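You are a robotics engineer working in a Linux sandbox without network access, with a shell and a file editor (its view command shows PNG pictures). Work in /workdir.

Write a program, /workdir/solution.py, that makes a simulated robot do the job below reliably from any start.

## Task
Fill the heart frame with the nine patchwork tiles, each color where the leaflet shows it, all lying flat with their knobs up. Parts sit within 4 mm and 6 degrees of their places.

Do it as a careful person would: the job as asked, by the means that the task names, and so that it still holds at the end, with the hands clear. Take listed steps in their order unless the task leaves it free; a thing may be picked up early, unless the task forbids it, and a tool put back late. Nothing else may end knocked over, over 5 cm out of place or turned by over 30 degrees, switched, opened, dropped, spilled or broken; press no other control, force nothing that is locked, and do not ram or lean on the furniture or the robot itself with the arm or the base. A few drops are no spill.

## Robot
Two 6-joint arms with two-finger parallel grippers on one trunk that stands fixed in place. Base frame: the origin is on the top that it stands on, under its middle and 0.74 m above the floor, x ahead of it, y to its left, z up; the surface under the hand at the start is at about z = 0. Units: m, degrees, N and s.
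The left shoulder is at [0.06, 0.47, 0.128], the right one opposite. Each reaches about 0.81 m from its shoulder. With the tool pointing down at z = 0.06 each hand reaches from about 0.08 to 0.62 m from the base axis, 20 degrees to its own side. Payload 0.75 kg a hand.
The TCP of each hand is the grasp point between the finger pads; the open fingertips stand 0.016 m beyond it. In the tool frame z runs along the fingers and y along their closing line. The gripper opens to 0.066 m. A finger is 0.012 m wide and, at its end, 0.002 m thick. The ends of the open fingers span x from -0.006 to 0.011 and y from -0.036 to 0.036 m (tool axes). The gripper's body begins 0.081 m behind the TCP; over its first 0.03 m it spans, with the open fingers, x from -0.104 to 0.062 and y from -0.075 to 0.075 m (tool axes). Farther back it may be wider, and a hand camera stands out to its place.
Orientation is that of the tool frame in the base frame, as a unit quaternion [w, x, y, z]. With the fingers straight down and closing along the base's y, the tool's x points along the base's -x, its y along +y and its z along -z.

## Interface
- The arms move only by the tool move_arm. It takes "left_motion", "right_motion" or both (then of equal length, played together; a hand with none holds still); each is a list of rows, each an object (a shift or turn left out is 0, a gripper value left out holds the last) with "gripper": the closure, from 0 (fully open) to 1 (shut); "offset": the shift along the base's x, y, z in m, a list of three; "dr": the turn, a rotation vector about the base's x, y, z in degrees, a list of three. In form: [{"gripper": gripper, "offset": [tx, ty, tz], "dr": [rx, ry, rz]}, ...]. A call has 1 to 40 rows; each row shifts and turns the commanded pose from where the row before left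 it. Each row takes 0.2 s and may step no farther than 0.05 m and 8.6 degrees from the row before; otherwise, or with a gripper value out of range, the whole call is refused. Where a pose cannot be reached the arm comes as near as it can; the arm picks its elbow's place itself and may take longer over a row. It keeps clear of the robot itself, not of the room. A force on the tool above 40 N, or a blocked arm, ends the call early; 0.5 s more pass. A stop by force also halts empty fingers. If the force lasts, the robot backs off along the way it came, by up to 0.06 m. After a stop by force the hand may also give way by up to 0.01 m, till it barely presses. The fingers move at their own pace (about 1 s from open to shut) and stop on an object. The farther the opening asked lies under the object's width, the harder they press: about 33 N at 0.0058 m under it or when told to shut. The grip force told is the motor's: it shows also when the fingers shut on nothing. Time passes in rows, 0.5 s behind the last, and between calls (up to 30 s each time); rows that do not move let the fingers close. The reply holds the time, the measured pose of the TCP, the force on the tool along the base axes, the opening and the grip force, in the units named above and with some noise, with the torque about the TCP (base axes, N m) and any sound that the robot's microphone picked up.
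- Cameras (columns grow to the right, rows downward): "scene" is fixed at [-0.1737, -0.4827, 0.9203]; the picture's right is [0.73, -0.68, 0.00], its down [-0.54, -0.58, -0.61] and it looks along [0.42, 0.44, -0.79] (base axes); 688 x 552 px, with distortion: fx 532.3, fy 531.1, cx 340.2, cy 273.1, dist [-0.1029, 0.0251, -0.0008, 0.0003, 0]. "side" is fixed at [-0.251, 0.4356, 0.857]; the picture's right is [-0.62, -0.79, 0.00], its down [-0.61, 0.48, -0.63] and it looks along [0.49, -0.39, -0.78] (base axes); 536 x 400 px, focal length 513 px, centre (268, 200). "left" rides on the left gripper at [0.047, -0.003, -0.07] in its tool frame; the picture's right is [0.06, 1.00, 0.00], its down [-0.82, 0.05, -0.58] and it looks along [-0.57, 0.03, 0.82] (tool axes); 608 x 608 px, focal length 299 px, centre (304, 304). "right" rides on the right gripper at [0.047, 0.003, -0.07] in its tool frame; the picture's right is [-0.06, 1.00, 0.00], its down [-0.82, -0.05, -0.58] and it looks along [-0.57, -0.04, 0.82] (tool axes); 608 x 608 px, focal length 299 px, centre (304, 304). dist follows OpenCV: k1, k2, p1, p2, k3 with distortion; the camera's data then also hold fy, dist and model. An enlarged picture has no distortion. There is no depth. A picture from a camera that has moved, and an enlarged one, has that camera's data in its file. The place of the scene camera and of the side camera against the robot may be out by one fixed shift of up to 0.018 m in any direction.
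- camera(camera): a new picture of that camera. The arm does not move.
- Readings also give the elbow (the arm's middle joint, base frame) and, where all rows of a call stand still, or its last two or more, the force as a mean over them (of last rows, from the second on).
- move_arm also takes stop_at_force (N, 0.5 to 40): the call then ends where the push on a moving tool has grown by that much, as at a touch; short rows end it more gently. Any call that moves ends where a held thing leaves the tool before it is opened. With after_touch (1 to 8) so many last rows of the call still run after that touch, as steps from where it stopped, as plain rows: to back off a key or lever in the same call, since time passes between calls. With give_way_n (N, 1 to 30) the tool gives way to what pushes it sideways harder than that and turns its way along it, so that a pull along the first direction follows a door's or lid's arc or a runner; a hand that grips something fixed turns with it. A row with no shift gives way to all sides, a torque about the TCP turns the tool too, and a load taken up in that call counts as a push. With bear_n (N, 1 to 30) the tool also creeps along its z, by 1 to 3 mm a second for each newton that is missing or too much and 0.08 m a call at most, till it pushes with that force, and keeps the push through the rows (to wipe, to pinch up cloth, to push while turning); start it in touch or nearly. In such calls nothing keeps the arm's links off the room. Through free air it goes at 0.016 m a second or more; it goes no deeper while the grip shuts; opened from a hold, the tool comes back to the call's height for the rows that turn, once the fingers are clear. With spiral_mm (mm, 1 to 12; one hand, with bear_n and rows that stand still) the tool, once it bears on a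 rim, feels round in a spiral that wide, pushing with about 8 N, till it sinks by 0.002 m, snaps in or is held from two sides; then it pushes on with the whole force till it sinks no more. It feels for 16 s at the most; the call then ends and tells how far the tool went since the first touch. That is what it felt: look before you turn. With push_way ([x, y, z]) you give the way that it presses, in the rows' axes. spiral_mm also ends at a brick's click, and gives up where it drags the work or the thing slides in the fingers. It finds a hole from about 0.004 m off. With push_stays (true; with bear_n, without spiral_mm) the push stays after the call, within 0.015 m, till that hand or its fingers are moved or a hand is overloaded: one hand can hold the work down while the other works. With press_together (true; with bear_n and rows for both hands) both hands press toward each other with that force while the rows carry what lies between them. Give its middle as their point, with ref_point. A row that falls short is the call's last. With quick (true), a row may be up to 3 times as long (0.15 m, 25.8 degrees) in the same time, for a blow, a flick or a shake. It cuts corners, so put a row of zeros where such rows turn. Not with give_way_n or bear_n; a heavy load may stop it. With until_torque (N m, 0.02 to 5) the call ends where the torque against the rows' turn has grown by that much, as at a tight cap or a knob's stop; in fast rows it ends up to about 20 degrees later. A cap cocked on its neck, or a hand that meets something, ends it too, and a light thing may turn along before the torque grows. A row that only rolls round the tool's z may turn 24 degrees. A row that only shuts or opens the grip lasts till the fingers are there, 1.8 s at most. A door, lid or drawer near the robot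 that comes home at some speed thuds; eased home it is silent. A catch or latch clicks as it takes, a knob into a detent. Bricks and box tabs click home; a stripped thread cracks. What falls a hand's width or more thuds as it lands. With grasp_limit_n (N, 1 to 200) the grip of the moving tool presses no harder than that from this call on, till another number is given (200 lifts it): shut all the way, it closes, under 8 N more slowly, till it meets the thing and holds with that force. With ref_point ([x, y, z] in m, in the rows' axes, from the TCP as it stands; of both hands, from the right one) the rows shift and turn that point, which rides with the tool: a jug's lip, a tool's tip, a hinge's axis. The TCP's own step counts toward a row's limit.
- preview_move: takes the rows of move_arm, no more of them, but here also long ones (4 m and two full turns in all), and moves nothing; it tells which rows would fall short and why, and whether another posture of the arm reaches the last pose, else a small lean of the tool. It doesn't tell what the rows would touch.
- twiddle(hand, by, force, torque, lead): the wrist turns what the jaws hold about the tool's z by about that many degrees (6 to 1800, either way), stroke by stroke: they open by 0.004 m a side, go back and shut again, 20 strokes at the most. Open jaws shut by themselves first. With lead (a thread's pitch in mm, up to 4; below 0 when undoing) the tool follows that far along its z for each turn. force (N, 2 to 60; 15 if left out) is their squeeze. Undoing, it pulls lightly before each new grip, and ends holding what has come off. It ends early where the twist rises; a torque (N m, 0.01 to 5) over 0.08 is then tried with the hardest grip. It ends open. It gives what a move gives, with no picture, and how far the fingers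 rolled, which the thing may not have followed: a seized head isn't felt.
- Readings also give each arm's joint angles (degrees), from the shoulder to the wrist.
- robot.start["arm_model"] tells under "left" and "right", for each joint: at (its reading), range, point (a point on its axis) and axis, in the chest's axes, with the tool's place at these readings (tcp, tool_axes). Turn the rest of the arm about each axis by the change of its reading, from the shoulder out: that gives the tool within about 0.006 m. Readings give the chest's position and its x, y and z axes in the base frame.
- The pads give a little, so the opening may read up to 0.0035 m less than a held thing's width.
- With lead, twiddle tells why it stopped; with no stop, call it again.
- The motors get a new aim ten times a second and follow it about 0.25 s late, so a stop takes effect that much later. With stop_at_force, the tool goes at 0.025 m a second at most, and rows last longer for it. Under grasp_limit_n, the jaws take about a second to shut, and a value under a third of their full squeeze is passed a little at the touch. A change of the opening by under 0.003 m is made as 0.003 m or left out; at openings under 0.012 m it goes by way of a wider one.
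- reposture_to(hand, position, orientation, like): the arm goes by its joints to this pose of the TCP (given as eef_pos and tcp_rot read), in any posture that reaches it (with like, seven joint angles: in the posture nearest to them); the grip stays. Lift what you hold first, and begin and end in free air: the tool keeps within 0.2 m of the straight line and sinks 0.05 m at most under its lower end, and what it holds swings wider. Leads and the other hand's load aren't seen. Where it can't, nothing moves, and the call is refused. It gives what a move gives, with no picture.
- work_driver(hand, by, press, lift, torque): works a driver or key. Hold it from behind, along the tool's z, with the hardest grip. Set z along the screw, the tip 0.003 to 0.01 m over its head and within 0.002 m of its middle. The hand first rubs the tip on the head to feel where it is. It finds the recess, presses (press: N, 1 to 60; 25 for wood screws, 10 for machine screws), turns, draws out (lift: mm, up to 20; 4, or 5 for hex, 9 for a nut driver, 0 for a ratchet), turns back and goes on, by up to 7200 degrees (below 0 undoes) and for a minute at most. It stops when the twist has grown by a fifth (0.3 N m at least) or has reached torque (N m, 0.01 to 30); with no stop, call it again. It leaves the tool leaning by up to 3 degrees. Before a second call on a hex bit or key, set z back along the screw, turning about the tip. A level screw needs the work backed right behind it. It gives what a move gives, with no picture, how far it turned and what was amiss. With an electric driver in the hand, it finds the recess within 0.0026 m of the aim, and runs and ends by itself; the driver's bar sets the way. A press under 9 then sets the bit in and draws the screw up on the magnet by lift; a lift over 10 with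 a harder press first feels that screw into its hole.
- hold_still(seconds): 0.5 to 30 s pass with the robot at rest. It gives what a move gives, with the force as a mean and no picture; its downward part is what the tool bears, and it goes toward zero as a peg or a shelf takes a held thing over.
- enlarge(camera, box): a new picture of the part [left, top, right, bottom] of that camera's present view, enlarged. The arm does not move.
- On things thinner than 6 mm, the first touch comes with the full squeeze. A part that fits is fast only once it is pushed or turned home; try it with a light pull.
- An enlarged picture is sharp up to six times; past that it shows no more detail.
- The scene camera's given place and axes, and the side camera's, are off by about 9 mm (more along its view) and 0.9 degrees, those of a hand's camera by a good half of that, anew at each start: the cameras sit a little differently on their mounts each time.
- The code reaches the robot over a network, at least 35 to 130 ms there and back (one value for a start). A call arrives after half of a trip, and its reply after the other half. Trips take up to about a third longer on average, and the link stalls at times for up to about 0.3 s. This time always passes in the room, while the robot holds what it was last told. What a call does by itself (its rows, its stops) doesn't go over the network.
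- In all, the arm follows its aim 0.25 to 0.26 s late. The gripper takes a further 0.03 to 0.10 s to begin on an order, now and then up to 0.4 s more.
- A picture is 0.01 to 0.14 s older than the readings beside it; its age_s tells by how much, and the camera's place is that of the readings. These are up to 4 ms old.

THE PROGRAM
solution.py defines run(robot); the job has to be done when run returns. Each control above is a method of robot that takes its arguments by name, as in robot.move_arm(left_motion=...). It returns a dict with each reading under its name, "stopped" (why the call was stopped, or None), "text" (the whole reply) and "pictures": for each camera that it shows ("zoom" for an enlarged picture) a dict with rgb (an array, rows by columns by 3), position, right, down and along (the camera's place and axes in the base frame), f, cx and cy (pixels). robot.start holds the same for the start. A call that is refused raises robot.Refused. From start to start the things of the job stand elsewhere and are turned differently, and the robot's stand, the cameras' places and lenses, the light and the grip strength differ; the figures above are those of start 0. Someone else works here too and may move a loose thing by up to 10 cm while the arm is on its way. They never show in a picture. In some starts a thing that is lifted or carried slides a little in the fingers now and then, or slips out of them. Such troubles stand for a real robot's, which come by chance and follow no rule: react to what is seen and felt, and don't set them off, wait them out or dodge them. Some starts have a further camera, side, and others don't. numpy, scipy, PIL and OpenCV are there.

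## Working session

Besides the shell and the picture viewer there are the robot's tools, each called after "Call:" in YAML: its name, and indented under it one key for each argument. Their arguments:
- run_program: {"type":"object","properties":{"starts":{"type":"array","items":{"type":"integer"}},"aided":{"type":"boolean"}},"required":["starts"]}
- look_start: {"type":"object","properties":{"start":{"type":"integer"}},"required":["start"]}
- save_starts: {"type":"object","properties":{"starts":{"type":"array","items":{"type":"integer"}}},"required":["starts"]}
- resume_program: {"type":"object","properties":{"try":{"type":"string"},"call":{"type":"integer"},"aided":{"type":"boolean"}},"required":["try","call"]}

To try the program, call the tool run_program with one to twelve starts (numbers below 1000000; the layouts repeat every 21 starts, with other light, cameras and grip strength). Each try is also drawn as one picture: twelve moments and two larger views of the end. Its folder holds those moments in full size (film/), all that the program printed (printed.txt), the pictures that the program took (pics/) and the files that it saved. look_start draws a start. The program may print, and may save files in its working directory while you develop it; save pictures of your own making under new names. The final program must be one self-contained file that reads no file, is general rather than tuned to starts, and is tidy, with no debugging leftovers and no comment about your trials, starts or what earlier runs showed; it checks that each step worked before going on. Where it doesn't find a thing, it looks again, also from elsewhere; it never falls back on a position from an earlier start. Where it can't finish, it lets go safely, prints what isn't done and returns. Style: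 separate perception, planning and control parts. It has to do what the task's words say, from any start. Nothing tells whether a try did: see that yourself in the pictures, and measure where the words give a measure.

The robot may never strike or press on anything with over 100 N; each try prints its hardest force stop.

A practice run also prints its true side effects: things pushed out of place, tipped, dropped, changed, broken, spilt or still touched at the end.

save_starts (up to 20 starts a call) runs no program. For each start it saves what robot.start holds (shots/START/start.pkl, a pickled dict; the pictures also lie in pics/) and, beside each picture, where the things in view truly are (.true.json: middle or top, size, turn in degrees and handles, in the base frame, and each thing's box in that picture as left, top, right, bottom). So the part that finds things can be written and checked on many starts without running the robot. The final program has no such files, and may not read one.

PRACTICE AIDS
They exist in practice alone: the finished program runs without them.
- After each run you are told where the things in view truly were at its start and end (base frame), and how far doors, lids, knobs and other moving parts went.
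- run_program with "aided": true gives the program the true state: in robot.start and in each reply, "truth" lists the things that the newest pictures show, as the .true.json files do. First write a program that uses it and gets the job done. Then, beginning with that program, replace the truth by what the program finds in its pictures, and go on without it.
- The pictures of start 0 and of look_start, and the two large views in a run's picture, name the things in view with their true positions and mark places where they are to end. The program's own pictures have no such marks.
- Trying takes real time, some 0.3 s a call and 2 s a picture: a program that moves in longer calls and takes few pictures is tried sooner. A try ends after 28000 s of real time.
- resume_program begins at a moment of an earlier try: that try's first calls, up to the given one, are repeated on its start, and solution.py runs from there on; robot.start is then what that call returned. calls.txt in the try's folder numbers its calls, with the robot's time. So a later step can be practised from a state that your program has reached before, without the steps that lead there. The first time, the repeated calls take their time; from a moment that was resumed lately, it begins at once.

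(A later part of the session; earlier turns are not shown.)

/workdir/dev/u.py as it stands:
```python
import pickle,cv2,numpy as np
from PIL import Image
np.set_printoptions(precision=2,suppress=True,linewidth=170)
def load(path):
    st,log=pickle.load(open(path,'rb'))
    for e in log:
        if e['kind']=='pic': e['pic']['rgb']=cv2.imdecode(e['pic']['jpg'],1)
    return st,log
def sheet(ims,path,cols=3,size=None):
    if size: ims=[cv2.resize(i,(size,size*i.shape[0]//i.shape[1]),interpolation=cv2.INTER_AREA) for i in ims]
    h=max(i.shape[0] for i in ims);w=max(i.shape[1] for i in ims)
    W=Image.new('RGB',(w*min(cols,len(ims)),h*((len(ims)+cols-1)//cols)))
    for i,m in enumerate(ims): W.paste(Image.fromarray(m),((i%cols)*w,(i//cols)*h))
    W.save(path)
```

```bash
cd /workdir
mkdir -p src; cat > src/a_base.py <<'E'
"""Fill the heart frame with the nine patchwork tiles as the leaflet shows them."""
import cv2
import numpy as np
from scipy.ndimage import maximum_filter1d, uniform_filter1d
from scipy.optimize import linprog
from scipy.spatial.transform import Rotation

MM = 0.001
DEG = np.pi / 180
SIDES = ("left", "right")
UP = np.array([0.0, 0.0, 1.0])
FINGERS_DOWN = np.diag([-1.0, 1.0, -1.0])


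# ======================================================================================
# Geometry: poses are 4 x 4 matrices, small motions are (shift, turn) six-vectors
# ======================================================================================

def turn(vector):
    return cv2.Rodrigues(np.asarray(vector, float).reshape(3, 1))[0]


def turn_vector(matrix):
    return Rotation.from_matrix(matrix).as_rotvec()


def pose(place=(0, 0, 0), axes=None):
    result = np.eye(4)
    result[:3, 3] = place
    if axes is not None:
        result[:3, :3] = axes
    return result


def flat_pose(x, y, z, yaw):
    return pose((x, y, z), turn(UP * yaw))


def motion_pose(motion):
    return pose(motion[:3], turn(motion[3:]))


def pose_motion(p):
    return np.r_[p[:3, 3], turn_vector(p[:3, :3])]


def inverse(p):
    return pose(-p[:3, :3].T @ p[:3, 3], p[:3, :3].T)


def apply(p, points):
    return points @ p[:3, :3].T + p[:3, 3]


def shifted(p, shift):
    return pose(p[:3, 3] + shift, p[:3, :3])


def blend(a, b, share):
    swing = turn_vector(b[:3, :3] @ a[:3, :3].T)
    return pose(a[:3, 3] + share * (b[:3, 3] - a[:3, 3]), turn(swing * share) @ a[:3, :3])


def adjoint(p):
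    """Turns a small motion given in the axes of p into one given in the outer axes."""
    result = np.zeros((6, 6))
    result[:3, :3] = result[3:, 3:] = p[:3, :3]
    result[:3, 3:] = np.cross(p[:3, 3], p[:3, :3].T).T
    return result


def yaw_of(p):
    return np.arctan2(p[1, 0] - p[0, 1], p[0, 0] + p[1, 1])


def tilt_of(p):
    return np.arccos(np.clip(p[2, 2], -1, 1))


def unit(vectors):
    return vectors / np.maximum(np.linalg.norm(vectors, axis=-1, keepdims=True), 1e-12)


def at_height(points, z):
    return np.c_[points, np.full(len(points), float(z))]


def spread(across, height, tilt, yaw):
    """Standard deviations of a pose, from millimetres and degrees."""
    return np.array([across * MM, across * MM, height * MM, tilt * DEG, tilt * DEG, yaw * DEG])


# ======================================================================================
# The kit: a heart made of a square and two half discs, cut into nine pieces.
# Frame axes: origin in the middle of the square at the height of the rim, x and y
# along the square's sides, away from the heart's tip.
# ======================================================================================

LOBE = 70 * MM
TILE_INSET = 0.5 * MM
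TILE_CORNER = 1.0 * MM
TILE_THICKNESS = 8 * MM
KNOB_RADIUS = 8 * MM
KNOB_SHOULDER = 18 * MM
KNOB_HEIGHT = 21 * MM
RIM_INNER = 0.5 * MM
RIM_OUTER = 15.5 * MM
POCKET_DEPTH = 8.5 * MM
FRAME_WALL = 26 * MM
FRAME_HEIGHT = 29 * MM
BOARD_THICKNESS = 9 * MM
LOBE_CENTRES = np.array([[LOBE, 0.0], [0.0, LOBE]])
HEART_MIDDLE = np.array([7 * MM, 7 * MM, 0.0])


def sector(angle):
    arc = np.linspace(0, angle, round(angle / 3) + 1) * DEG
    return np.vstack([[0, 0], np.c_[np.cos(arc), np.sin(arc)]])


def grid_points(half, step):
    ticks = np.arange(-round(half / step), round(half / step) + 1) * step
    return np.stack(np.meshgrid(ticks, ticks, indexing="ij"), axis=-1)


class Shape:
    """A convex outline about its centroid, where the knob stands."""

    def __init__(self, corners, inset=TILE_INSET):
        following = np.roll(corners, -1, axis=0)
        cross = corners[:, 0] * following[:, 1] - corners[:, 1] * following[:, 0]
        self.centroid = (corners + following).T @ cross / (3 * cross.sum())
        along = unit(following - corners)
        self.normals = np.c_[along[:, 1], -along[:, 0]]
        before = np.roll(self.normals, 1, axis=0)
        mitre = (before + self.normals) / (1 + (before * self.normals).sum(1))[:, None]
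        self.corners = corners - self.centroid - inset * mitre
        self.core = self.corners - TILE_CORNER * mitre
        self.offsets = (self.corners * self.normals).sum(1)
        self.radius = np.linalg.norm(self.corners, axis=1).max()
        self.edge, self.edge_normals = self._edge_samples()
        grid = grid_points(self.radius, 3 * MM).reshape(-1, 2)
        clear_of_knob = np.linalg.norm(grid, axis=1) > KNOB_RADIUS + 3 * MM
        self.face = grid[(self.distance(grid) < -2.5 * MM) & clear_of_knob]

    def _edge_samples(self):
        points, normals = [], []
        for a, b, normal in zip(self.core, np.roll(self.core, -1, axis=0), self.normals):
            count = max(1, round(np.linalg.norm(b - a) / (2.4 * MM)))
            for share in (np.arange(count) + 0.5) / count:
                points.append(a + share * (b - a) + TILE_CORNER * normal)
                normals.append(normal)
        return np.array(points), np.array(normals)

    def distance(self, points):
        """Signed distance from the outline, negative inside."""
        return (points[..., :2] @ self.normals.T - self.offsets).max(-1)


SHAPES = {name: Shape(np.array(corners, float) * LOBE) for name, corners in {
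    "square": [(0, 0), (1, 0), (1, 1), (0, 1)],
    "trapezoid": [(0, -1), (1, -1), (1, 1), (0, 0)],
    "slanted": [(-1, 0), (0, 0), (1, 1), (0, 1)],
    "triangle": [(0, 0), (1, 1), (0, 1)],
    "quarter": sector(90),
    "wedge": sector(45),
}.items()}
SYMMETRY = {"square": 4, "slanted": 2}
KNOB = Shape(sector(360)[1:-1:6] * KNOB_RADIUS, inset=0)

# Each tile by its colour: its shape.
TILES = {"scarlet": "square", "white": "trapezoid", "teal": "slanted", "brown": "triangle",
         "pink": "quarter", "cream": "quarter", "red": "quarter",
         "purple": "wedge", "green": "wedge"}


class Slot:
    """A piece's place in the frame, and the small shift from it that spares the most room."""

    def __init__(self, kind, origin, yaw, snug):
        self.kind = kind
        corner = flat_pose(origin[0] * LOBE, origin[1] * LOBE, TILE_THICKNESS - POCKET_DEPTH,
                           yaw * DEG)
        self.pose = corner @ pose(np.r_[SHAPES[kind].centroid, 0])
        self.snug = np.r_[snug, 0] * MM

    def poses(self):
        """The poses in which the tile fills the slot."""
        count = SYMMETRY.get(self.kind, 1)
        return [self.pose @ flat_pose(0, 0, 0, 2 * np.pi * k / count) for k in range(count)]


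# In the order of the leaflet's steps: the middle, the quarters, the wedges.
SLOTS = [Slot("square", (-1, -1), 0, (-0.8, -0.8)),
         Slot("trapezoid", (0, 0), 0, (-1.4, -0.8)),
         Slot("slanted", (0, 0), 0, (-1.2, -1.4)),
         Slot("triangle", (-1, 0), 0, (-0.8, -1.5)),
         Slot("quarter", (0, 1), 90, (-0.7, -0.4)),
         Slot("quarter", (0, 1), 0, (0.2, -0.4)),
         Slot("quarter", (1, 0), 0, (-0.8, 0.8)),
         Slot("wedge", (1, 0), -90, (-1.8, -0.6)),
         Slot("wedge", (1, 0), -45, (-0.6, 0.2))]


def tile_shape(tile):
    return SHAPES[TILES[tile]]


def heart_distance(points):
    """Signed distance from the heart's outline, negative inside."""
    x, y = points[..., 0], points[..., 1]

    def half(along, across):
        beyond = np.stack([-along - LOBE, np.abs(across) - LOBE])
        box = np.linalg.norm(np.maximum(beyond, 0), axis=0) + np.minimum(beyond.max(0), 0)
        return np.where(along > LOBE, np.hypot(along - LOBE, across) - LOBE, box)

    return np.minimum(half(x, y), half(y, x))


def heart_outline(step=3 * MM):
    """Points along the heart's outline and its outward normals there."""
    run = np.arange(-LOBE + step, LOBE, step)
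    arc = np.arange(-90 * DEG, 76 * DEG, step / LOBE)
    radial = np.c_[np.cos(arc), np.sin(arc)]
    points = np.vstack([np.c_[run, np.full(len(run), -LOBE)], LOBE_CENTRES[0] + LOBE * radial])
    normals = np.vstack([np.tile([0.0, -1.0], (len(run), 1)), radial])
    return np.vstack([points, points[:, ::-1]]), np.vstack([normals, normals[:, ::-1]])


HEART, HEART_NORMALS = heart_outline()


# ======================================================================================
# The robot's build
# ======================================================================================

FINGERTIP = np.array([1 * MM, 0.0, 16 * MM])
FULL_OPENING = 66 * MM
# A finger's outline as its camera sees it, in tool axes, y counted from the pad.
FINGER_OUTLINE = np.array([[-27.3, 6.6, -50], [-3.94, -0.1, 16], [6, -0.1, 16], [6, 1.67, 16],
                           [13.3, 18, -20], [16.4, 24.8, -35], [21, 42, -37],
                           [-27.3, 90, -50]]) * MM


class Linkage:
    """An arm's kinematics. Angles: waist, shoulder, elbow, forearm roll, wrist, tool roll."""

    def __init__(self, start, side):
        model = start["arm_model"][side]
        chest = pose(start["chest position"], np.array(start["chest axes"]).T)
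        points = apply(chest, np.array(model["point"] + [model["tcp"]]))
        self.shoulder = points[1]
        self.lengths = np.linalg.norm(np.diff(points[[1, 3, 5, 7]], axis=0), axis=1)
        moving = [0, 1, 3, 4, 5, 6]
        now = self.angles(pose(points[7], chest[:3, :3] @ np.array(model["tool_axes"]).T))
        zero = (now - np.array(model["at"])[moving] * DEG) * [0, 1, 1, 0, 1, 0]
        self.limits = np.array(model["range"])[moving] * DEG + zero[:, None]

    def angles(self, tool):
        """Joint angles for a tool pose; beyond reach the elbow comes out straight."""
        upper, fore, hand = self.lengths
        wrist = tool[:3, 3] - hand * tool[:3, 2] - self.shoulder
        waist = np.arctan2(wrist[1], wrist[0])
        elbow = np.arccos(np.clip((wrist @ wrist - upper**2 - fore**2) / (2 * upper * fore), -1, 1))
        shoulder = (np.arctan2(np.hypot(*wrist[:2]), wrist[2])
                    - np.arctan2(fore * np.sin(elbow), upper + fore * np.cos(elbow)))
        rest = (turn(UP * waist) @ turn([0, shoulder + elbow, 0])).T @ tool[:3, :3]
        return np.array([waist, shoulder, elbow, np.arctan2(rest[1, 2], rest[0, 2]),
                         np.arccos(np.clip(rest[2, 2], -1, 1)),
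                         np.arctan2(rest[2, 1], -rest[2, 0])])

    def chain(self, angles):
        """The tool's pose, and a point on and the direction of each joint's axis."""
        upper, fore, hand = self.lengths
        link = pose(self.shoulder)
        points, axes = [], []
        for angle, axis, length in zip(angles, (2, 1, 1, 2, 1, 2), (0, upper, fore, 0, hand, 0)):
            points.append(link[:3, 3])
            axes.append(link[:3, axis])
            swing = turn(np.eye(3)[axis] * angle)
            link = link @ pose(swing[:, 2] * length, swing)
        return link, np.array(points), np.array(axes)

    def tool(self, angles):
        return self.chain(angles)[0]

    def reaches(self, angles, margin=6 * DEG):
        inside = (angles > self.limits[:, 0] + margin) & (angles < self.limits[:, 1] - margin)
        return bool(inside.all() and angles[2] > 18 * DEG + 2 * margin)


def read_tool(reply, side):
    w, x, y, z = reply[side + "_tcp_rot"]
    return pose(reply[side + "_eef_pos"], Rotation.from_quat([x, y, z, w]).as_matrix())
E
cat > dev/rec.py <<'E'


# ---- dev recorder ----
import pickle as _pk, time as _time
class _Rec:
    def __init__(s,robot):
        s._r=robot; s.Refused=robot.Refused; s.start=robot.start; s.log=[]; s.n=0; s.size=0; s.count=0
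        s.log.append(('start',{},s._pack(robot.start)))
    def _pack(s,r):
        r=dict(r); ps={}
        for k,p in r.get('pictures',{}).items():
            p=dict(p); p['png']=cv2.imencode('.png',p.pop('rgb'))[1]; s.size+=len(p['png']); ps[k]=p
        r['pictures']=ps; return r
    def flush(s):
        _pk.dump(s.log,open('rec%02d.pkl'%s.n,'wb')); s.n+=1; s.log=[]; s.size=0
    def __getattr__(s,name):
        def call(**kw):
            s.count+=1
            try: r=getattr(s._r,name)(**kw)
            except s.Refused as e:
                s.log.append((name,kw,{'refused':str(e)})); print('REFUSED',s.count,name,e); raise
            s.log.append((name,kw,s._pack(r)))
            if r.get('stopped'): print('STOPPED',s.count,r['stopped'])
            for k in r:
                if 'sound' in k or 'heard' in k or 'short' in k: print('NOTE',s.count,k,r[k])
            if s.size>25e6: s.flush()
            return r
        return call
_inner_run=run
_REC=[None]
def dbg(*a):
    print('[%d]'%_REC[0].count,*[np.array2string(np.asarray(x),precision=2,suppress_small=True,max_line_width=200) if isinstance(x,(np.ndarray,float,np.floating)) else x for x in a])
def run(robot):
    r=_REC[0]=_Rec(robot); t0=_time.time(); c0=_time.process_time()
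    try: _inner_run(r)
    finally:
        r.flush(); print('wall %.0f cpu %.0f'%(_time.time()-t0,_time.process_time()-c0))
E
cat > dev/exp3.py <<'E'

def run(robot):
    aim={s:read_tool(robot.start,s) for s in SIDES}; L={s:Linkage(robot.start,s) for s in SIDES}
    def go(s,p,yaw,pitch):
        T=pose(p,turn(UP*yaw*DEG)@turn([0,pitch*DEG,0])@FINGERS_DOWN); a=aim[s]
        q=L[s].angles(T)
        if not L[s].reaches(q,3*DEG): print('no',s,p,q/DEG); return
        d=T[:3,3]-a[:3,3]; w=turn_vector(T[:3,:3]@a[:3,:3].T)/DEG; n=int(max(np.linalg.norm(d)/0.04,np.linalg.norm(w)/8))+1
        robot.move_arm(**{s+'_motion':[{'offset':list(d/n),'dr':list(w/n)}]*n+[{}]*2}); aim[s]=T
        robot.camera(camera=s)
    go('right',(0.34,-0.29,0.30),0,10)
    go('left',(0.34,0.29,0.30),0,10)
    go('left',(0.22,0.27,0.25),-40,10)
    go('left',(0.46,0.33,0.25),0,10)
    go('right',(0.22,-0.27,0.25),40,10)
    go('right',(0.46,-0.33,0.25),0,10)
    go('right',(0.33,-0.06,0.25),60,0)
    go('right',(0.30,-0.04,0.22),0,-35)
E
cat src/a_base.py dev/exp3.py dev/rec.py > solution.py; python3 - <<'E'
import pickle,numpy as np
from solution import *
st=pickle.load(open('shots/0/start.pkl','rb'))
for s in SIDES:
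    L=Linkage(st,s);T=read_tool(st,s);q=L.angles(T);print(q/DEG,L.lengths,(L.limits/DEG).round(1).tolist(),abs(L.tool(q)-T).max())
E
```

```text
[-3.92990206e+01  1.30166874e+01  7.72201231e+01  2.50672969e-02
  9.08193436e+01 -3.91843016e+01] [0.30589868 0.29995309 0.19973267] [[-175.0, 175.0], [-92.8, 81.2], [-9.2, 166.8], [-175.0, 175.0], [-105.0, 126.0], [-175.0, 175.0]] 2.220446049250313e-16
[6.30174587e+01 5.46642978e+01 3.73769118e+00 5.59415682e-02
 1.22008430e+02 6.28177575e+01] [0.30588021 0.30000769 0.19970686] [[-175.0, 175.0], [-92.9, 81.1], [-9.0, 167.0], [-175.0, 175.0], [-105.1, 125.9], [-175.0, 175.0]] 4.440892098500626e-16
```

Call:
run_program:
  starts: [1,2,3,4,6,8,10,11,12,13,15,18]
  aided: true

```text
start 1: the program ran to its end; ended at 20 s after 16 calls; force stops 0; side effects: none; picture: runs/006_start1/film.png
truly, at the start (base frame, m): heart frame middle [0.325, -0.014, 0.024], turned -93.0 degrees; square tile middle [0.308, -0.239, 0.024], turned -134.0 degrees; trapezoid tile middle [0.502, 0.315, 0.023], turned 149.0 degrees; slanted tile middle [0.174, -0.346, 0.024], turned -92.0 degrees; triangle tile middle [0.209, 0.249, 0.024], turned -123.0 degrees; quarter tile middle [0.39, -0.392, 0.024], turned 148.0 degrees; quarter tile middle [0.218, 0.388, 0.021], turned 83.0 degrees; quarter tile middle [0.332, 0.339, 0.024], turned 2.0 degrees; wedge tile middle [0.412, -0.225, 0.024], turned -33.0 degrees; wedge tile middle [0.296, 0.183, 0.024], turned 88.0 degrees; patchwork project board middle [0.326, -0.015, 0.005], turned -93.0 degrees; patchwork leaflet middle [0.604, -0.007, 0.133], turned -92.0 degrees
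truly, at the end (base frame, m): heart frame middle [0.325, -0.014, 0.024], turned -93.0 degrees; square tile middle [0.308, -0.239, 0.024], turned -134.0 degrees; trapezoid tile middle [0.502, 0.315, 0.023], turned 149.0 degrees; slanted tile middle [0.174, -0.346, 0.024], turned -92.0 degrees; triangle tile middle [0.209, 0.249, 0.024], turned -123.0 degrees; quarter tile middle [0.39, -0.392, 0.024], turned 148.0 degrees; quarter tile middle [0.218, 0.388, 0.021], turned 83.0 degrees; quarter tile middle [0.332, 0.339, 0.024], turned 2.0 degrees; wedge tile middle [0.412, -0.225, 0.024], turned -33.0 degrees; wedge tile middle [0.296, 0.183, 0.024], turned 88.0 degrees; patchwork project board middle [0.326, -0.015, 0.005], turned -93.0 degrees; patchwork leaflet middle [0.604, -0.007, 0.133], turned -92.0 degrees
wall 13 cpu 0

start 2: the program ran to its end; ended at 19 s after 16 calls; force stops 0; side effects: none; picture: runs/006_start2/film.png
truly, at the start (base frame, m): heart frame middle [0.337, 0.011, 0.024], turned -92.0 degrees; square tile middle [0.326, -0.214, 0.024], turned -133.0 degrees; trapezoid tile middle [0.499, 0.324, 0.025], turned 171.0 degrees; slanted tile middle [0.209, -0.341, 0.024], turned -5.0 degrees; triangle tile middle [0.219, 0.205, 0.024], turned 111.0 degrees; quarter tile middle [0.419, -0.38, 0.022], turned -30.0 degrees; quarter tile middle [0.209, 0.4, 0.023], turned 18.0 degrees; quarter tile middle [0.342, 0.326, 0.024], turned -47.0 degrees; wedge tile middle [0.429, -0.198, 0.024], turned -32.0 degrees; wedge tile middle [0.415, 0.189, 0.024], turned 165.0 degrees; patchwork project board middle [0.338, 0.011, 0.005], turned -92.0 degrees; patchwork leaflet middle [0.614, 0.003, 0.133], turned -93.0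 degrees
truly, at the end (base frame, m): heart frame middle [0.337, 0.011, 0.024], turned -92.0 degrees; square tile middle [0.326, -0.214, 0.024], turned -133.0 degrees; trapezoid tile middle [0.499, 0.324, 0.025], turned 171.0 degrees; slanted tile middle [0.209, -0.341, 0.024], turned -5.0 degrees; triangle tile middle [0.219, 0.205, 0.024], turned 111.0 degrees; quarter tile middle [0.419, -0.38, 0.022], turned -30.0 degrees; quarter tile middle [0.209, 0.4, 0.023], turned 18.0 degrees; quarter tile middle [0.342, 0.326, 0.024], turned -47.0 degrees; wedge tile middle [0.429, -0.198, 0.024], turned -32.0 degrees; wedge tile middle [0.415, 0.189, 0.024], turned 165.0 degrees; patchwork project board middle [0.338, 0.011, 0.005], turned -92.0 degrees; patchwork leaflet middle [0.614, 0.003, 0.133], turned -93.0 degrees
wall 13 cpu 0

start 3: the program ran to its end; ended at 20 s after 16 calls; force stops 0; side effects: none; picture: runs/006_start3/film.png
truly, at the start (base frame, m): heart frame middle [0.32, 0.007, 0.024], turned -92.0 degrees; square tile middle [0.283, -0.206, 0.024], turned 154.0 degrees; trapezoid tile middle [0.482, 0.366, 0.024], turned 34.0 degrees; slanted tile middle [0.172, -0.251, 0.024], turned 178.0 degrees; triangle tile middle [0.191, 0.225, 0.024], turned 81.0 degrees; quarter tile middle [0.442, -0.331, 0.024], turned -160.0 degrees; quarter tile middle [0.228, 0.341, 0.024], turned -137.0 degrees; quarter tile middle [0.326, 0.323, 0.024], turned -47.0 degrees; wedge tile middle [0.411, -0.202, 0.024], turned -32.0 degrees; wedge tile middle [0.315, 0.201, 0.024], turned -125.0 degrees; patchwork project board middle [0.321, 0.007, 0.005], turned -92.0 degrees; patchwork leaflet middle [0.598, 0.012, 0.133], turned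 -93.0 degrees
truly, at the end (base frame, m): heart frame middle [0.32, 0.007, 0.024], turned -92.0 degrees; square tile middle [0.283, -0.206, 0.024], turned 154.0 degrees; trapezoid tile middle [0.482, 0.366, 0.024], turned 34.0 degrees; slanted tile middle [0.172, -0.251, 0.024], turned 178.0 degrees; triangle tile middle [0.191, 0.225, 0.024], turned 81.0 degrees; quarter tile middle [0.442, -0.331, 0.024], turned -160.0 degrees; quarter tile middle [0.228, 0.341, 0.024], turned -137.0 degrees; quarter tile middle [0.326, 0.323, 0.024], turned -47.0 degrees; wedge tile middle [0.411, -0.202, 0.024], turned -32.0 degrees; wedge tile middle [0.315, 0.201, 0.024], turned -125.0 degrees; patchwork project board middle [0.321, 0.007, 0.005], turned -92.0 degrees; patchwork leaflet middle [0.598, 0.012, 0.133], turned -93.0 degrees
wall 13 cpu 0

start 4: the program ran to its end; ended at 19 s after 16 calls; force stops 0; side effects: none; picture: runs/006_start4/film.png
truly, at the start (base frame, m): heart frame middle [0.35, 0.04, 0.024], turned -89.0 degrees; square tile middle [0.349, -0.185, 0.024], turned -130.0 degrees; trapezoid tile middle [0.477, 0.432, 0.022], turned 5.0 degrees; slanted tile middle [0.243, -0.325, 0.024], turned 100.0 degrees; triangle tile middle [0.243, 0.248, 0.024], turned 46.0 degrees; quarter tile middle [0.392, -0.35, 0.022], turned 61.0 degrees; quarter tile middle [0.202, 0.392, 0.024], turned -150.0 degrees; quarter tile middle [0.341, 0.355, 0.024], turned -44.0 degrees; wedge tile middle [0.452, -0.165, 0.024], turned -29.0 degrees; wedge tile middle [0.464, 0.284, 0.024], turned -85.0 degrees; patchwork project board middle [0.351, 0.04, 0.005], turned -89.0 degrees; patchwork leaflet middle [0.628, 0.031, 0.133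], turned -89.0 degrees
truly, at the end (base frame, m): heart frame middle [0.35, 0.04, 0.024], turned -89.0 degrees; square tile middle [0.349, -0.185, 0.024], turned -130.0 degrees; trapezoid tile middle [0.477, 0.432, 0.022], turned 5.0 degrees; slanted tile middle [0.243, -0.325, 0.024], turned 100.0 degrees; triangle tile middle [0.243, 0.248, 0.024], turned 46.0 degrees; quarter tile middle [0.392, -0.35, 0.022], turned 61.0 degrees; quarter tile middle [0.202, 0.392, 0.024], turned -150.0 degrees; quarter tile middle [0.341, 0.355, 0.024], turned -44.0 degrees; wedge tile middle [0.452, -0.165, 0.024], turned -29.0 degrees; wedge tile middle [0.464, 0.284, 0.024], turned -85.0 degrees; patchwork project board middle [0.351, 0.04, 0.005], turned -89.0 degrees; patchwork leaflet middle [0.628, 0.031, 0.133], turned -89.0 degrees
wall 17 cpu 0

start 6: the program ran to its end; ended at 19 s after 16 calls; force stops 0; side effects: none; picture: runs/006_start6/film.png
truly, at the start (base frame, m): heart frame middle [0.264, 0.023, 0.024], turned 167.0 degrees; square tile middle [0.335, -0.223, 0.024], turned -138.0 degrees; trapezoid tile middle [0.511, 0.263, 0.024], turned -52.0 degrees; slanted tile middle [0.204, -0.223, 0.024], turned 174.0 degrees; triangle tile middle [0.258, 0.245, 0.024], turned 116.0 degrees; quarter tile middle [0.387, -0.382, 0.024], turned -146.0 degrees; quarter tile middle [0.234, 0.348, 0.021], turned 2.0 degrees; quarter tile middle [0.396, 0.314, 0.024], turned -52.0 degrees; wedge tile middle [0.243, -0.385, 0.017], turned 135.0 degrees; wedge tile middle [0.493, 0.079, 0.024], turned 83.0 degrees; patchwork project board middle [0.366, 0.0, 0.005], turned -97.0 degrees; patchwork leaflet middle [0.631, -0.031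, 0.133], turned -97.0 degrees
truly, at the end (base frame, m): heart frame middle [0.264, 0.023, 0.024], turned 167.0 degrees; square tile middle [0.335, -0.223, 0.024], turned -138.0 degrees; trapezoid tile middle [0.511, 0.263, 0.024], turned -52.0 degrees; slanted tile middle [0.204, -0.223, 0.024], turned 174.0 degrees; triangle tile middle [0.258, 0.245, 0.024], turned 116.0 degrees; quarter tile middle [0.387, -0.382, 0.024], turned -146.0 degrees; quarter tile middle [0.234, 0.348, 0.021], turned 2.0 degrees; quarter tile middle [0.396, 0.314, 0.024], turned -52.0 degrees; wedge tile middle [0.243, -0.385, 0.017], turned 135.0 degrees; wedge tile middle [0.493, 0.079, 0.024], turned 83.0 degrees; patchwork project board middle [0.366, 0.0, 0.005], turned -97.0 degrees; patchwork leaflet middle [0.631, -0.031, 0.133], turned -97.0 degrees
wall 17 cpu 0

start 8: the program ran to its end; ended at 19 s after 16 calls; force stops 0; side effects: none; picture: runs/006_start8/film.png
truly, at the start (base frame, m): heart frame middle [0.367, 0.008, 0.024], turned -90.0 degrees; square tile middle [0.247, -0.189, 0.024], turned 90.0 degrees; trapezoid tile middle [0.538, 0.336, 0.021], turned 55.0 degrees; slanted tile middle [0.274, -0.351, 0.024], turned 73.0 degrees; triangle tile middle [0.261, 0.217, 0.024], turned 45.0 degrees; quarter tile middle [0.514, -0.346, 0.024], turned -77.0 degrees; quarter tile middle [0.207, 0.389, 0.024], turned -135.0 degrees; quarter tile middle [0.359, 0.323, 0.024], turned -45.0 degrees; wedge tile middle [0.468, -0.197, 0.024], turned -30.0 degrees; wedge tile middle [0.363, 0.201, 0.024], turned -76.0 degrees; patchwork project board middle [0.368, 0.008, 0.005], turned -90.0 degrees; patchwork leaflet middle [0.635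, 0.01, 0.133], turned -90.0 degrees
truly, at the end (base frame, m): heart frame middle [0.367, 0.008, 0.024], turned -90.0 degrees; square tile middle [0.247, -0.189, 0.024], turned 90.0 degrees; trapezoid tile middle [0.538, 0.336, 0.021], turned 55.0 degrees; slanted tile middle [0.274, -0.351, 0.024], turned 73.0 degrees; triangle tile middle [0.261, 0.217, 0.024], turned 45.0 degrees; quarter tile middle [0.514, -0.346, 0.024], turned -77.0 degrees; quarter tile middle [0.207, 0.389, 0.024], turned -135.0 degrees; quarter tile middle [0.359, 0.323, 0.024], turned -45.0 degrees; wedge tile middle [0.468, -0.197, 0.024], turned -30.0 degrees; wedge tile middle [0.363, 0.201, 0.024], turned -76.0 degrees; patchwork project board middle [0.368, 0.008, 0.005], turned -90.0 degrees; patchwork leaflet middle [0.635, 0.01, 0.133], turned -90.0 degrees
wall 17 cpu 0

start 10: the program ran to its end; ended at 19 s after 16 calls; force stops 0; side effects: none; picture: runs/006_start10/film.png
truly, at the start (base frame, m): heart frame middle [0.314, -0.002, 0.024], turned -92.0 degrees; square tile middle [0.296, -0.246, 0.024], turned 161.0 degrees; trapezoid tile middle [0.481, 0.348, 0.024], turned 117.0 degrees; slanted tile middle [0.176, -0.232, 0.024], turned 179.0 degrees; triangle tile middle [0.203, 0.244, 0.024], turned -99.0 degrees; quarter tile middle [0.445, -0.356, 0.024], turned -23.0 degrees; quarter tile middle [0.203, 0.382, 0.024], turned -101.0 degrees; quarter tile middle [0.323, 0.367, 0.024], turned -98.0 degrees; wedge tile middle [0.258, -0.359, 0.024], turned 158.0 degrees; wedge tile middle [0.318, 0.202, 0.024], turned 18.0 degrees; patchwork project board middle [0.315, -0.002, 0.005], turned -92.0 degrees; patchwork leaflet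 middle [0.6, 0.028, 0.133], turned -89.0 degrees
truly, at the end (base frame, m): heart frame middle [0.314, -0.002, 0.024], turned -92.0 degrees; square tile middle [0.296, -0.246, 0.024], turned 161.0 degrees; trapezoid tile middle [0.481, 0.348, 0.024], turned 117.0 degrees; slanted tile middle [0.176, -0.232, 0.024], turned 179.0 degrees; triangle tile middle [0.203, 0.244, 0.024], turned -99.0 degrees; quarter tile middle [0.445, -0.356, 0.024], turned -23.0 degrees; quarter tile middle [0.203, 0.382, 0.024], turned -101.0 degrees; quarter tile middle [0.323, 0.367, 0.024], turned -98.0 degrees; wedge tile middle [0.258, -0.359, 0.024], turned 158.0 degrees; wedge tile middle [0.318, 0.202, 0.024], turned 18.0 degrees; patchwork project board middle [0.315, -0.002, 0.005], turned -92.0 degrees; patchwork leaflet middle [0.6, 0.028, 0.133], turned -89.0 degrees
wall 18 cpu 0

start 11: the program ran to its end; ended at 19 s after 16 calls; force stops 0; side effects: none; picture: runs/006_start11/film.png
truly, at the start (base frame, m): heart frame middle [0.205, 0.043, 0.024], turned 85.0 degrees; square tile middle [0.306, -0.211, 0.024], turned -137.0 degrees; trapezoid tile middle [0.477, 0.276, 0.024], turned -51.0 degrees; slanted tile middle [0.147, -0.243, 0.023], turned -34.0 degrees; triangle tile middle [0.427, 0.092, 0.024], turned 9.0 degrees; quarter tile middle [0.431, -0.328, 0.024], turned 18.0 degrees; quarter tile middle [0.241, 0.382, 0.024], turned 114.0 degrees; quarter tile middle [0.362, 0.326, 0.024], turned -51.0 degrees; wedge tile middle [0.249, -0.354, 0.024], turned 107.0 degrees; wedge tile middle [0.353, 0.215, 0.024], turned 14.0 degrees; patchwork project board middle [0.335, 0.012, 0.005], turned -96.0 degrees; patchwork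 leaflet middle [0.6, -0.017, 0.133], turned -96.0 degrees
truly, at the end (base frame, m): heart frame middle [0.205, 0.043, 0.024], turned 85.0 degrees; square tile middle [0.306, -0.211, 0.024], turned -137.0 degrees; trapezoid tile middle [0.477, 0.276, 0.024], turned -51.0 degrees; slanted tile middle [0.147, -0.243, 0.023], turned -34.0 degrees; triangle tile middle [0.427, 0.092, 0.024], turned 9.0 degrees; quarter tile middle [0.431, -0.328, 0.024], turned 18.0 degrees; quarter tile middle [0.241, 0.382, 0.024], turned 114.0 degrees; quarter tile middle [0.362, 0.326, 0.024], turned -51.0 degrees; wedge tile middle [0.249, -0.354, 0.024], turned 107.0 degrees; wedge tile middle [0.353, 0.215, 0.024], turned 14.0 degrees; patchwork project board middle [0.335, 0.012, 0.005], turned -96.0 degrees; patchwork leaflet middle [0.6, -0.017, 0.133], turned -96.0 degrees
wall 18 cpu 0

start 12: the program ran to its end; ended at 20 s after 16 calls; force stops 0; side effects: none; picture: runs/006_start12/film.png
truly, at the start (base frame, m): heart frame middle [0.335, -0.027, 0.024], turned -90.0 degrees; square tile middle [0.17, -0.273, 0.022], turned 127.0 degrees; trapezoid tile middle [0.509, 0.265, 0.021], turned -82.0 degrees; slanted tile middle [0.369, -0.405, 0.024], turned 39.0 degrees; triangle tile middle [0.166, -0.102, 0.02], turned -3.0 degrees; quarter tile middle [0.513, -0.396, 0.019], turned -54.0 degrees; quarter tile middle [0.156, 0.352, 0.02], turned -92.0 degrees; quarter tile middle [0.328, 0.288, 0.024], turned -45.0 degrees; wedge tile middle [0.41, -0.226, 0.024], turned 94.0 degrees; wedge tile middle [0.332, 0.177, 0.024], turned 20.0 degrees; patchwork project board middle [0.335, -0.027, 0.005], turned -90.0 degrees; patchwork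 leaflet middle [0.606, -0.082, 0.133], turned -90.0 degrees
truly, at the end (base frame, m): heart frame middle [0.335, -0.027, 0.024], turned -90.0 degrees; square tile middle [0.17, -0.273, 0.022], turned 127.0 degrees; trapezoid tile middle [0.509, 0.265, 0.021], turned -82.0 degrees; slanted tile middle [0.369, -0.405, 0.024], turned 39.0 degrees; triangle tile middle [0.166, -0.102, 0.02], turned -3.0 degrees; quarter tile middle [0.513, -0.396, 0.019], turned -54.0 degrees; quarter tile middle [0.156, 0.352, 0.02], turned -92.0 degrees; quarter tile middle [0.328, 0.288, 0.024], turned -45.0 degrees; wedge tile middle [0.41, -0.226, 0.024], turned 94.0 degrees; wedge tile middle [0.332, 0.177, 0.024], turned 20.0 degrees; patchwork project board middle [0.335, -0.027, 0.005], turned -90.0 degrees; patchwork leaflet middle [0.606, -0.082, 0.133], turned -90.0 degrees
wall 13 cpu 0

start 13: the program ran to its end; ended at 19 s after 16 calls; force stops 0; side effects: none; picture: runs/006_start13/film.png
truly, at the start (base frame, m): heart frame middle [0.34, -0.017, 0.024], turned -98.0 degrees; square tile middle [0.306, -0.239, 0.024], turned -139.0 degrees; trapezoid tile middle [0.519, 0.31, 0.024], turned -172.0 degrees; slanted tile middle [0.165, -0.218, 0.024], turned 140.0 degrees; triangle tile middle [0.303, 0.17, 0.024], turned 71.0 degrees; quarter tile middle [0.35, -0.424, 0.02], turned -108.0 degrees; quarter tile middle [0.237, 0.349, 0.024], turned -146.0 degrees; quarter tile middle [0.378, 0.296, 0.024], turned -53.0 degrees; wedge tile middle [0.428, -0.322, 0.024], turned -121.0 degrees; wedge tile middle [0.472, 0.15, 0.024], turned 165.0 degrees; patchwork project board middle [0.341, -0.017, 0.005], turned -98.0 degrees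; patchwork leaflet middle [0.614, -0.07, 0.133], turned -96.0 degrees
truly, at the end (base frame, m): heart frame middle [0.34, -0.017, 0.024], turned -98.0 degrees; square tile middle [0.306, -0.239, 0.024], turned -139.0 degrees; trapezoid tile middle [0.519, 0.31, 0.024], turned -172.0 degrees; slanted tile middle [0.165, -0.218, 0.024], turned 140.0 degrees; triangle tile middle [0.303, 0.17, 0.024], turned 71.0 degrees; quarter tile middle [0.35, -0.424, 0.02], turned -108.0 degrees; quarter tile middle [0.237, 0.349, 0.024], turned -146.0 degrees; quarter tile middle [0.378, 0.296, 0.024], turned -53.0 degrees; wedge tile middle [0.428, -0.322, 0.024], turned -121.0 degrees; wedge tile middle [0.472, 0.15, 0.024], turned 165.0 degrees; patchwork project board middle [0.341, -0.017, 0.005], turned -98.0 degrees; patchwork leaflet middle [0.614, -0.07, 0.133], turned -96.0 degrees
wall 17 cpu 0

start 15: the program ran to its end; ended at 19 s after 16 calls; force stops 0; side effects: none; picture: runs/006_start15/film.png
truly, at the start (base frame, m): heart frame middle [0.328, -0.045, 0.024], turned -92.0 degrees; square tile middle [0.357, -0.253, 0.024], turned -17.0 degrees; trapezoid tile middle [0.45, 0.229, 0.024], turned -47.0 degrees; slanted tile middle [0.287, -0.441, 0.022], turned 15.0 degrees; triangle tile middle [0.182, 0.197, 0.024], turned 80.0 degrees; quarter tile middle [0.49, -0.391, 0.02], turned -31.0 degrees; quarter tile middle [0.172, 0.309, 0.021], turned 72.0 degrees; quarter tile middle [0.331, 0.27, 0.024], turned -47.0 degrees; wedge tile middle [0.194, -0.294, 0.024], turned 145.0 degrees; wedge tile middle [0.331, 0.158, 0.024], turned 18.0 degrees; patchwork project board middle [0.329, -0.045, 0.005], turned -92.0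 degrees; patchwork leaflet middle [0.595, -0.053, 0.133], turned -92.0 degrees
truly, at the end (base frame, m): heart frame middle [0.328, -0.045, 0.024], turned -92.0 degrees; square tile middle [0.357, -0.253, 0.024], turned -17.0 degrees; trapezoid tile middle [0.45, 0.229, 0.024], turned -47.0 degrees; slanted tile middle [0.287, -0.441, 0.022], turned 15.0 degrees; triangle tile middle [0.182, 0.197, 0.024], turned 80.0 degrees; quarter tile middle [0.49, -0.391, 0.02], turned -31.0 degrees; quarter tile middle [0.172, 0.309, 0.021], turned 72.0 degrees; quarter tile middle [0.331, 0.27, 0.024], turned -47.0 degrees; wedge tile middle [0.194, -0.294, 0.024], turned 145.0 degrees; wedge tile middle [0.331, 0.158, 0.024], turned 18.0 degrees; patchwork project board middle [0.329, -0.045, 0.005], turned -92.0 degrees; patchwork leaflet middle [0.595, -0.053, 0.133], turned -92.0 degrees
wall 17 cpu 0

start 18: the program ran to its end; ended at 19 s after 16 calls; force stops 0; side effects: none; picture: runs/006_start18/film.png
truly, at the start (base frame, m): heart frame middle [0.277, 0.007, 0.024], turned -89.0 degrees; square tile middle [0.305, -0.21, 0.024], turned 70.0 degrees; trapezoid tile middle [0.449, 0.366, 0.021], turned 43.0 degrees; slanted tile middle [0.113, -0.292, 0.022], turned -73.0 degrees; triangle tile middle [0.121, 0.212, 0.024], turned -64.0 degrees; quarter tile middle [0.39, -0.376, 0.023], turned 134.0 degrees; quarter tile middle [0.171, 0.336, 0.024], turned -134.0 degrees; quarter tile middle [0.269, 0.322, 0.024], turned -44.0 degrees; wedge tile middle [0.43, -0.249, 0.024], turned -94.0 degrees; wedge tile middle [0.393, 0.228, 0.024], turned 5.0 degrees; patchwork project board middle [0.278, 0.007, 0.005], turned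 -89.0 degrees; patchwork leaflet middle [0.545, 0.009, 0.133], turned -89.0 degrees
truly, at the end (base frame, m): heart frame middle [0.277, 0.007, 0.024], turned -89.0 degrees; square tile middle [0.305, -0.21, 0.024], turned 70.0 degrees; trapezoid tile middle [0.449, 0.366, 0.021], turned 43.0 degrees; slanted tile middle [0.113, -0.292, 0.022], turned -73.0 degrees; triangle tile middle [0.121, 0.212, 0.024], turned -64.0 degrees; quarter tile middle [0.39, -0.376, 0.023], turned 134.0 degrees; quarter tile middle [0.171, 0.336, 0.024], turned -134.0 degrees; quarter tile middle [0.269, 0.322, 0.024], turned -44.0 degrees; wedge tile middle [0.43, -0.249, 0.024], turned -94.0 degrees; wedge tile middle [0.393, 0.228, 0.024], turned 5.0 degrees; patchwork project board middle [0.278, 0.007, 0.005], turned -89.0 degrees; patchwork leaflet middle [0.545, 0.009, 0.133], turned -89.0 degrees
wall 19 cpu 0
```

```bash
cd /workdir; cd dev; cat >> u.py <<'E'
import glob
def loadrec(d):
    L=[]
    for f in sorted(glob.glob(d+'/rec*.pkl')): L+=pickle.load(open(f,'rb'))
    return L
def unpack(r):
    r=dict(r); r['pictures']={k:dict(p,rgb=cv2.imdecode(p['png'],1)) for k,p in r.get('pictures',{}).items()}
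    return r
E
python3 - <<'E'
from u import *
ims=[]
for s in (6,11,12):
    L=loadrec(f'../runs/006_start{s}')
    ims+=[list(unpack(r)['pictures'].values())[0]['rgb'] for n,k,r in L if n=='camera']
sheet(ims,'../tmp/a.png',8,240)
E
```

```text
(no output)
```

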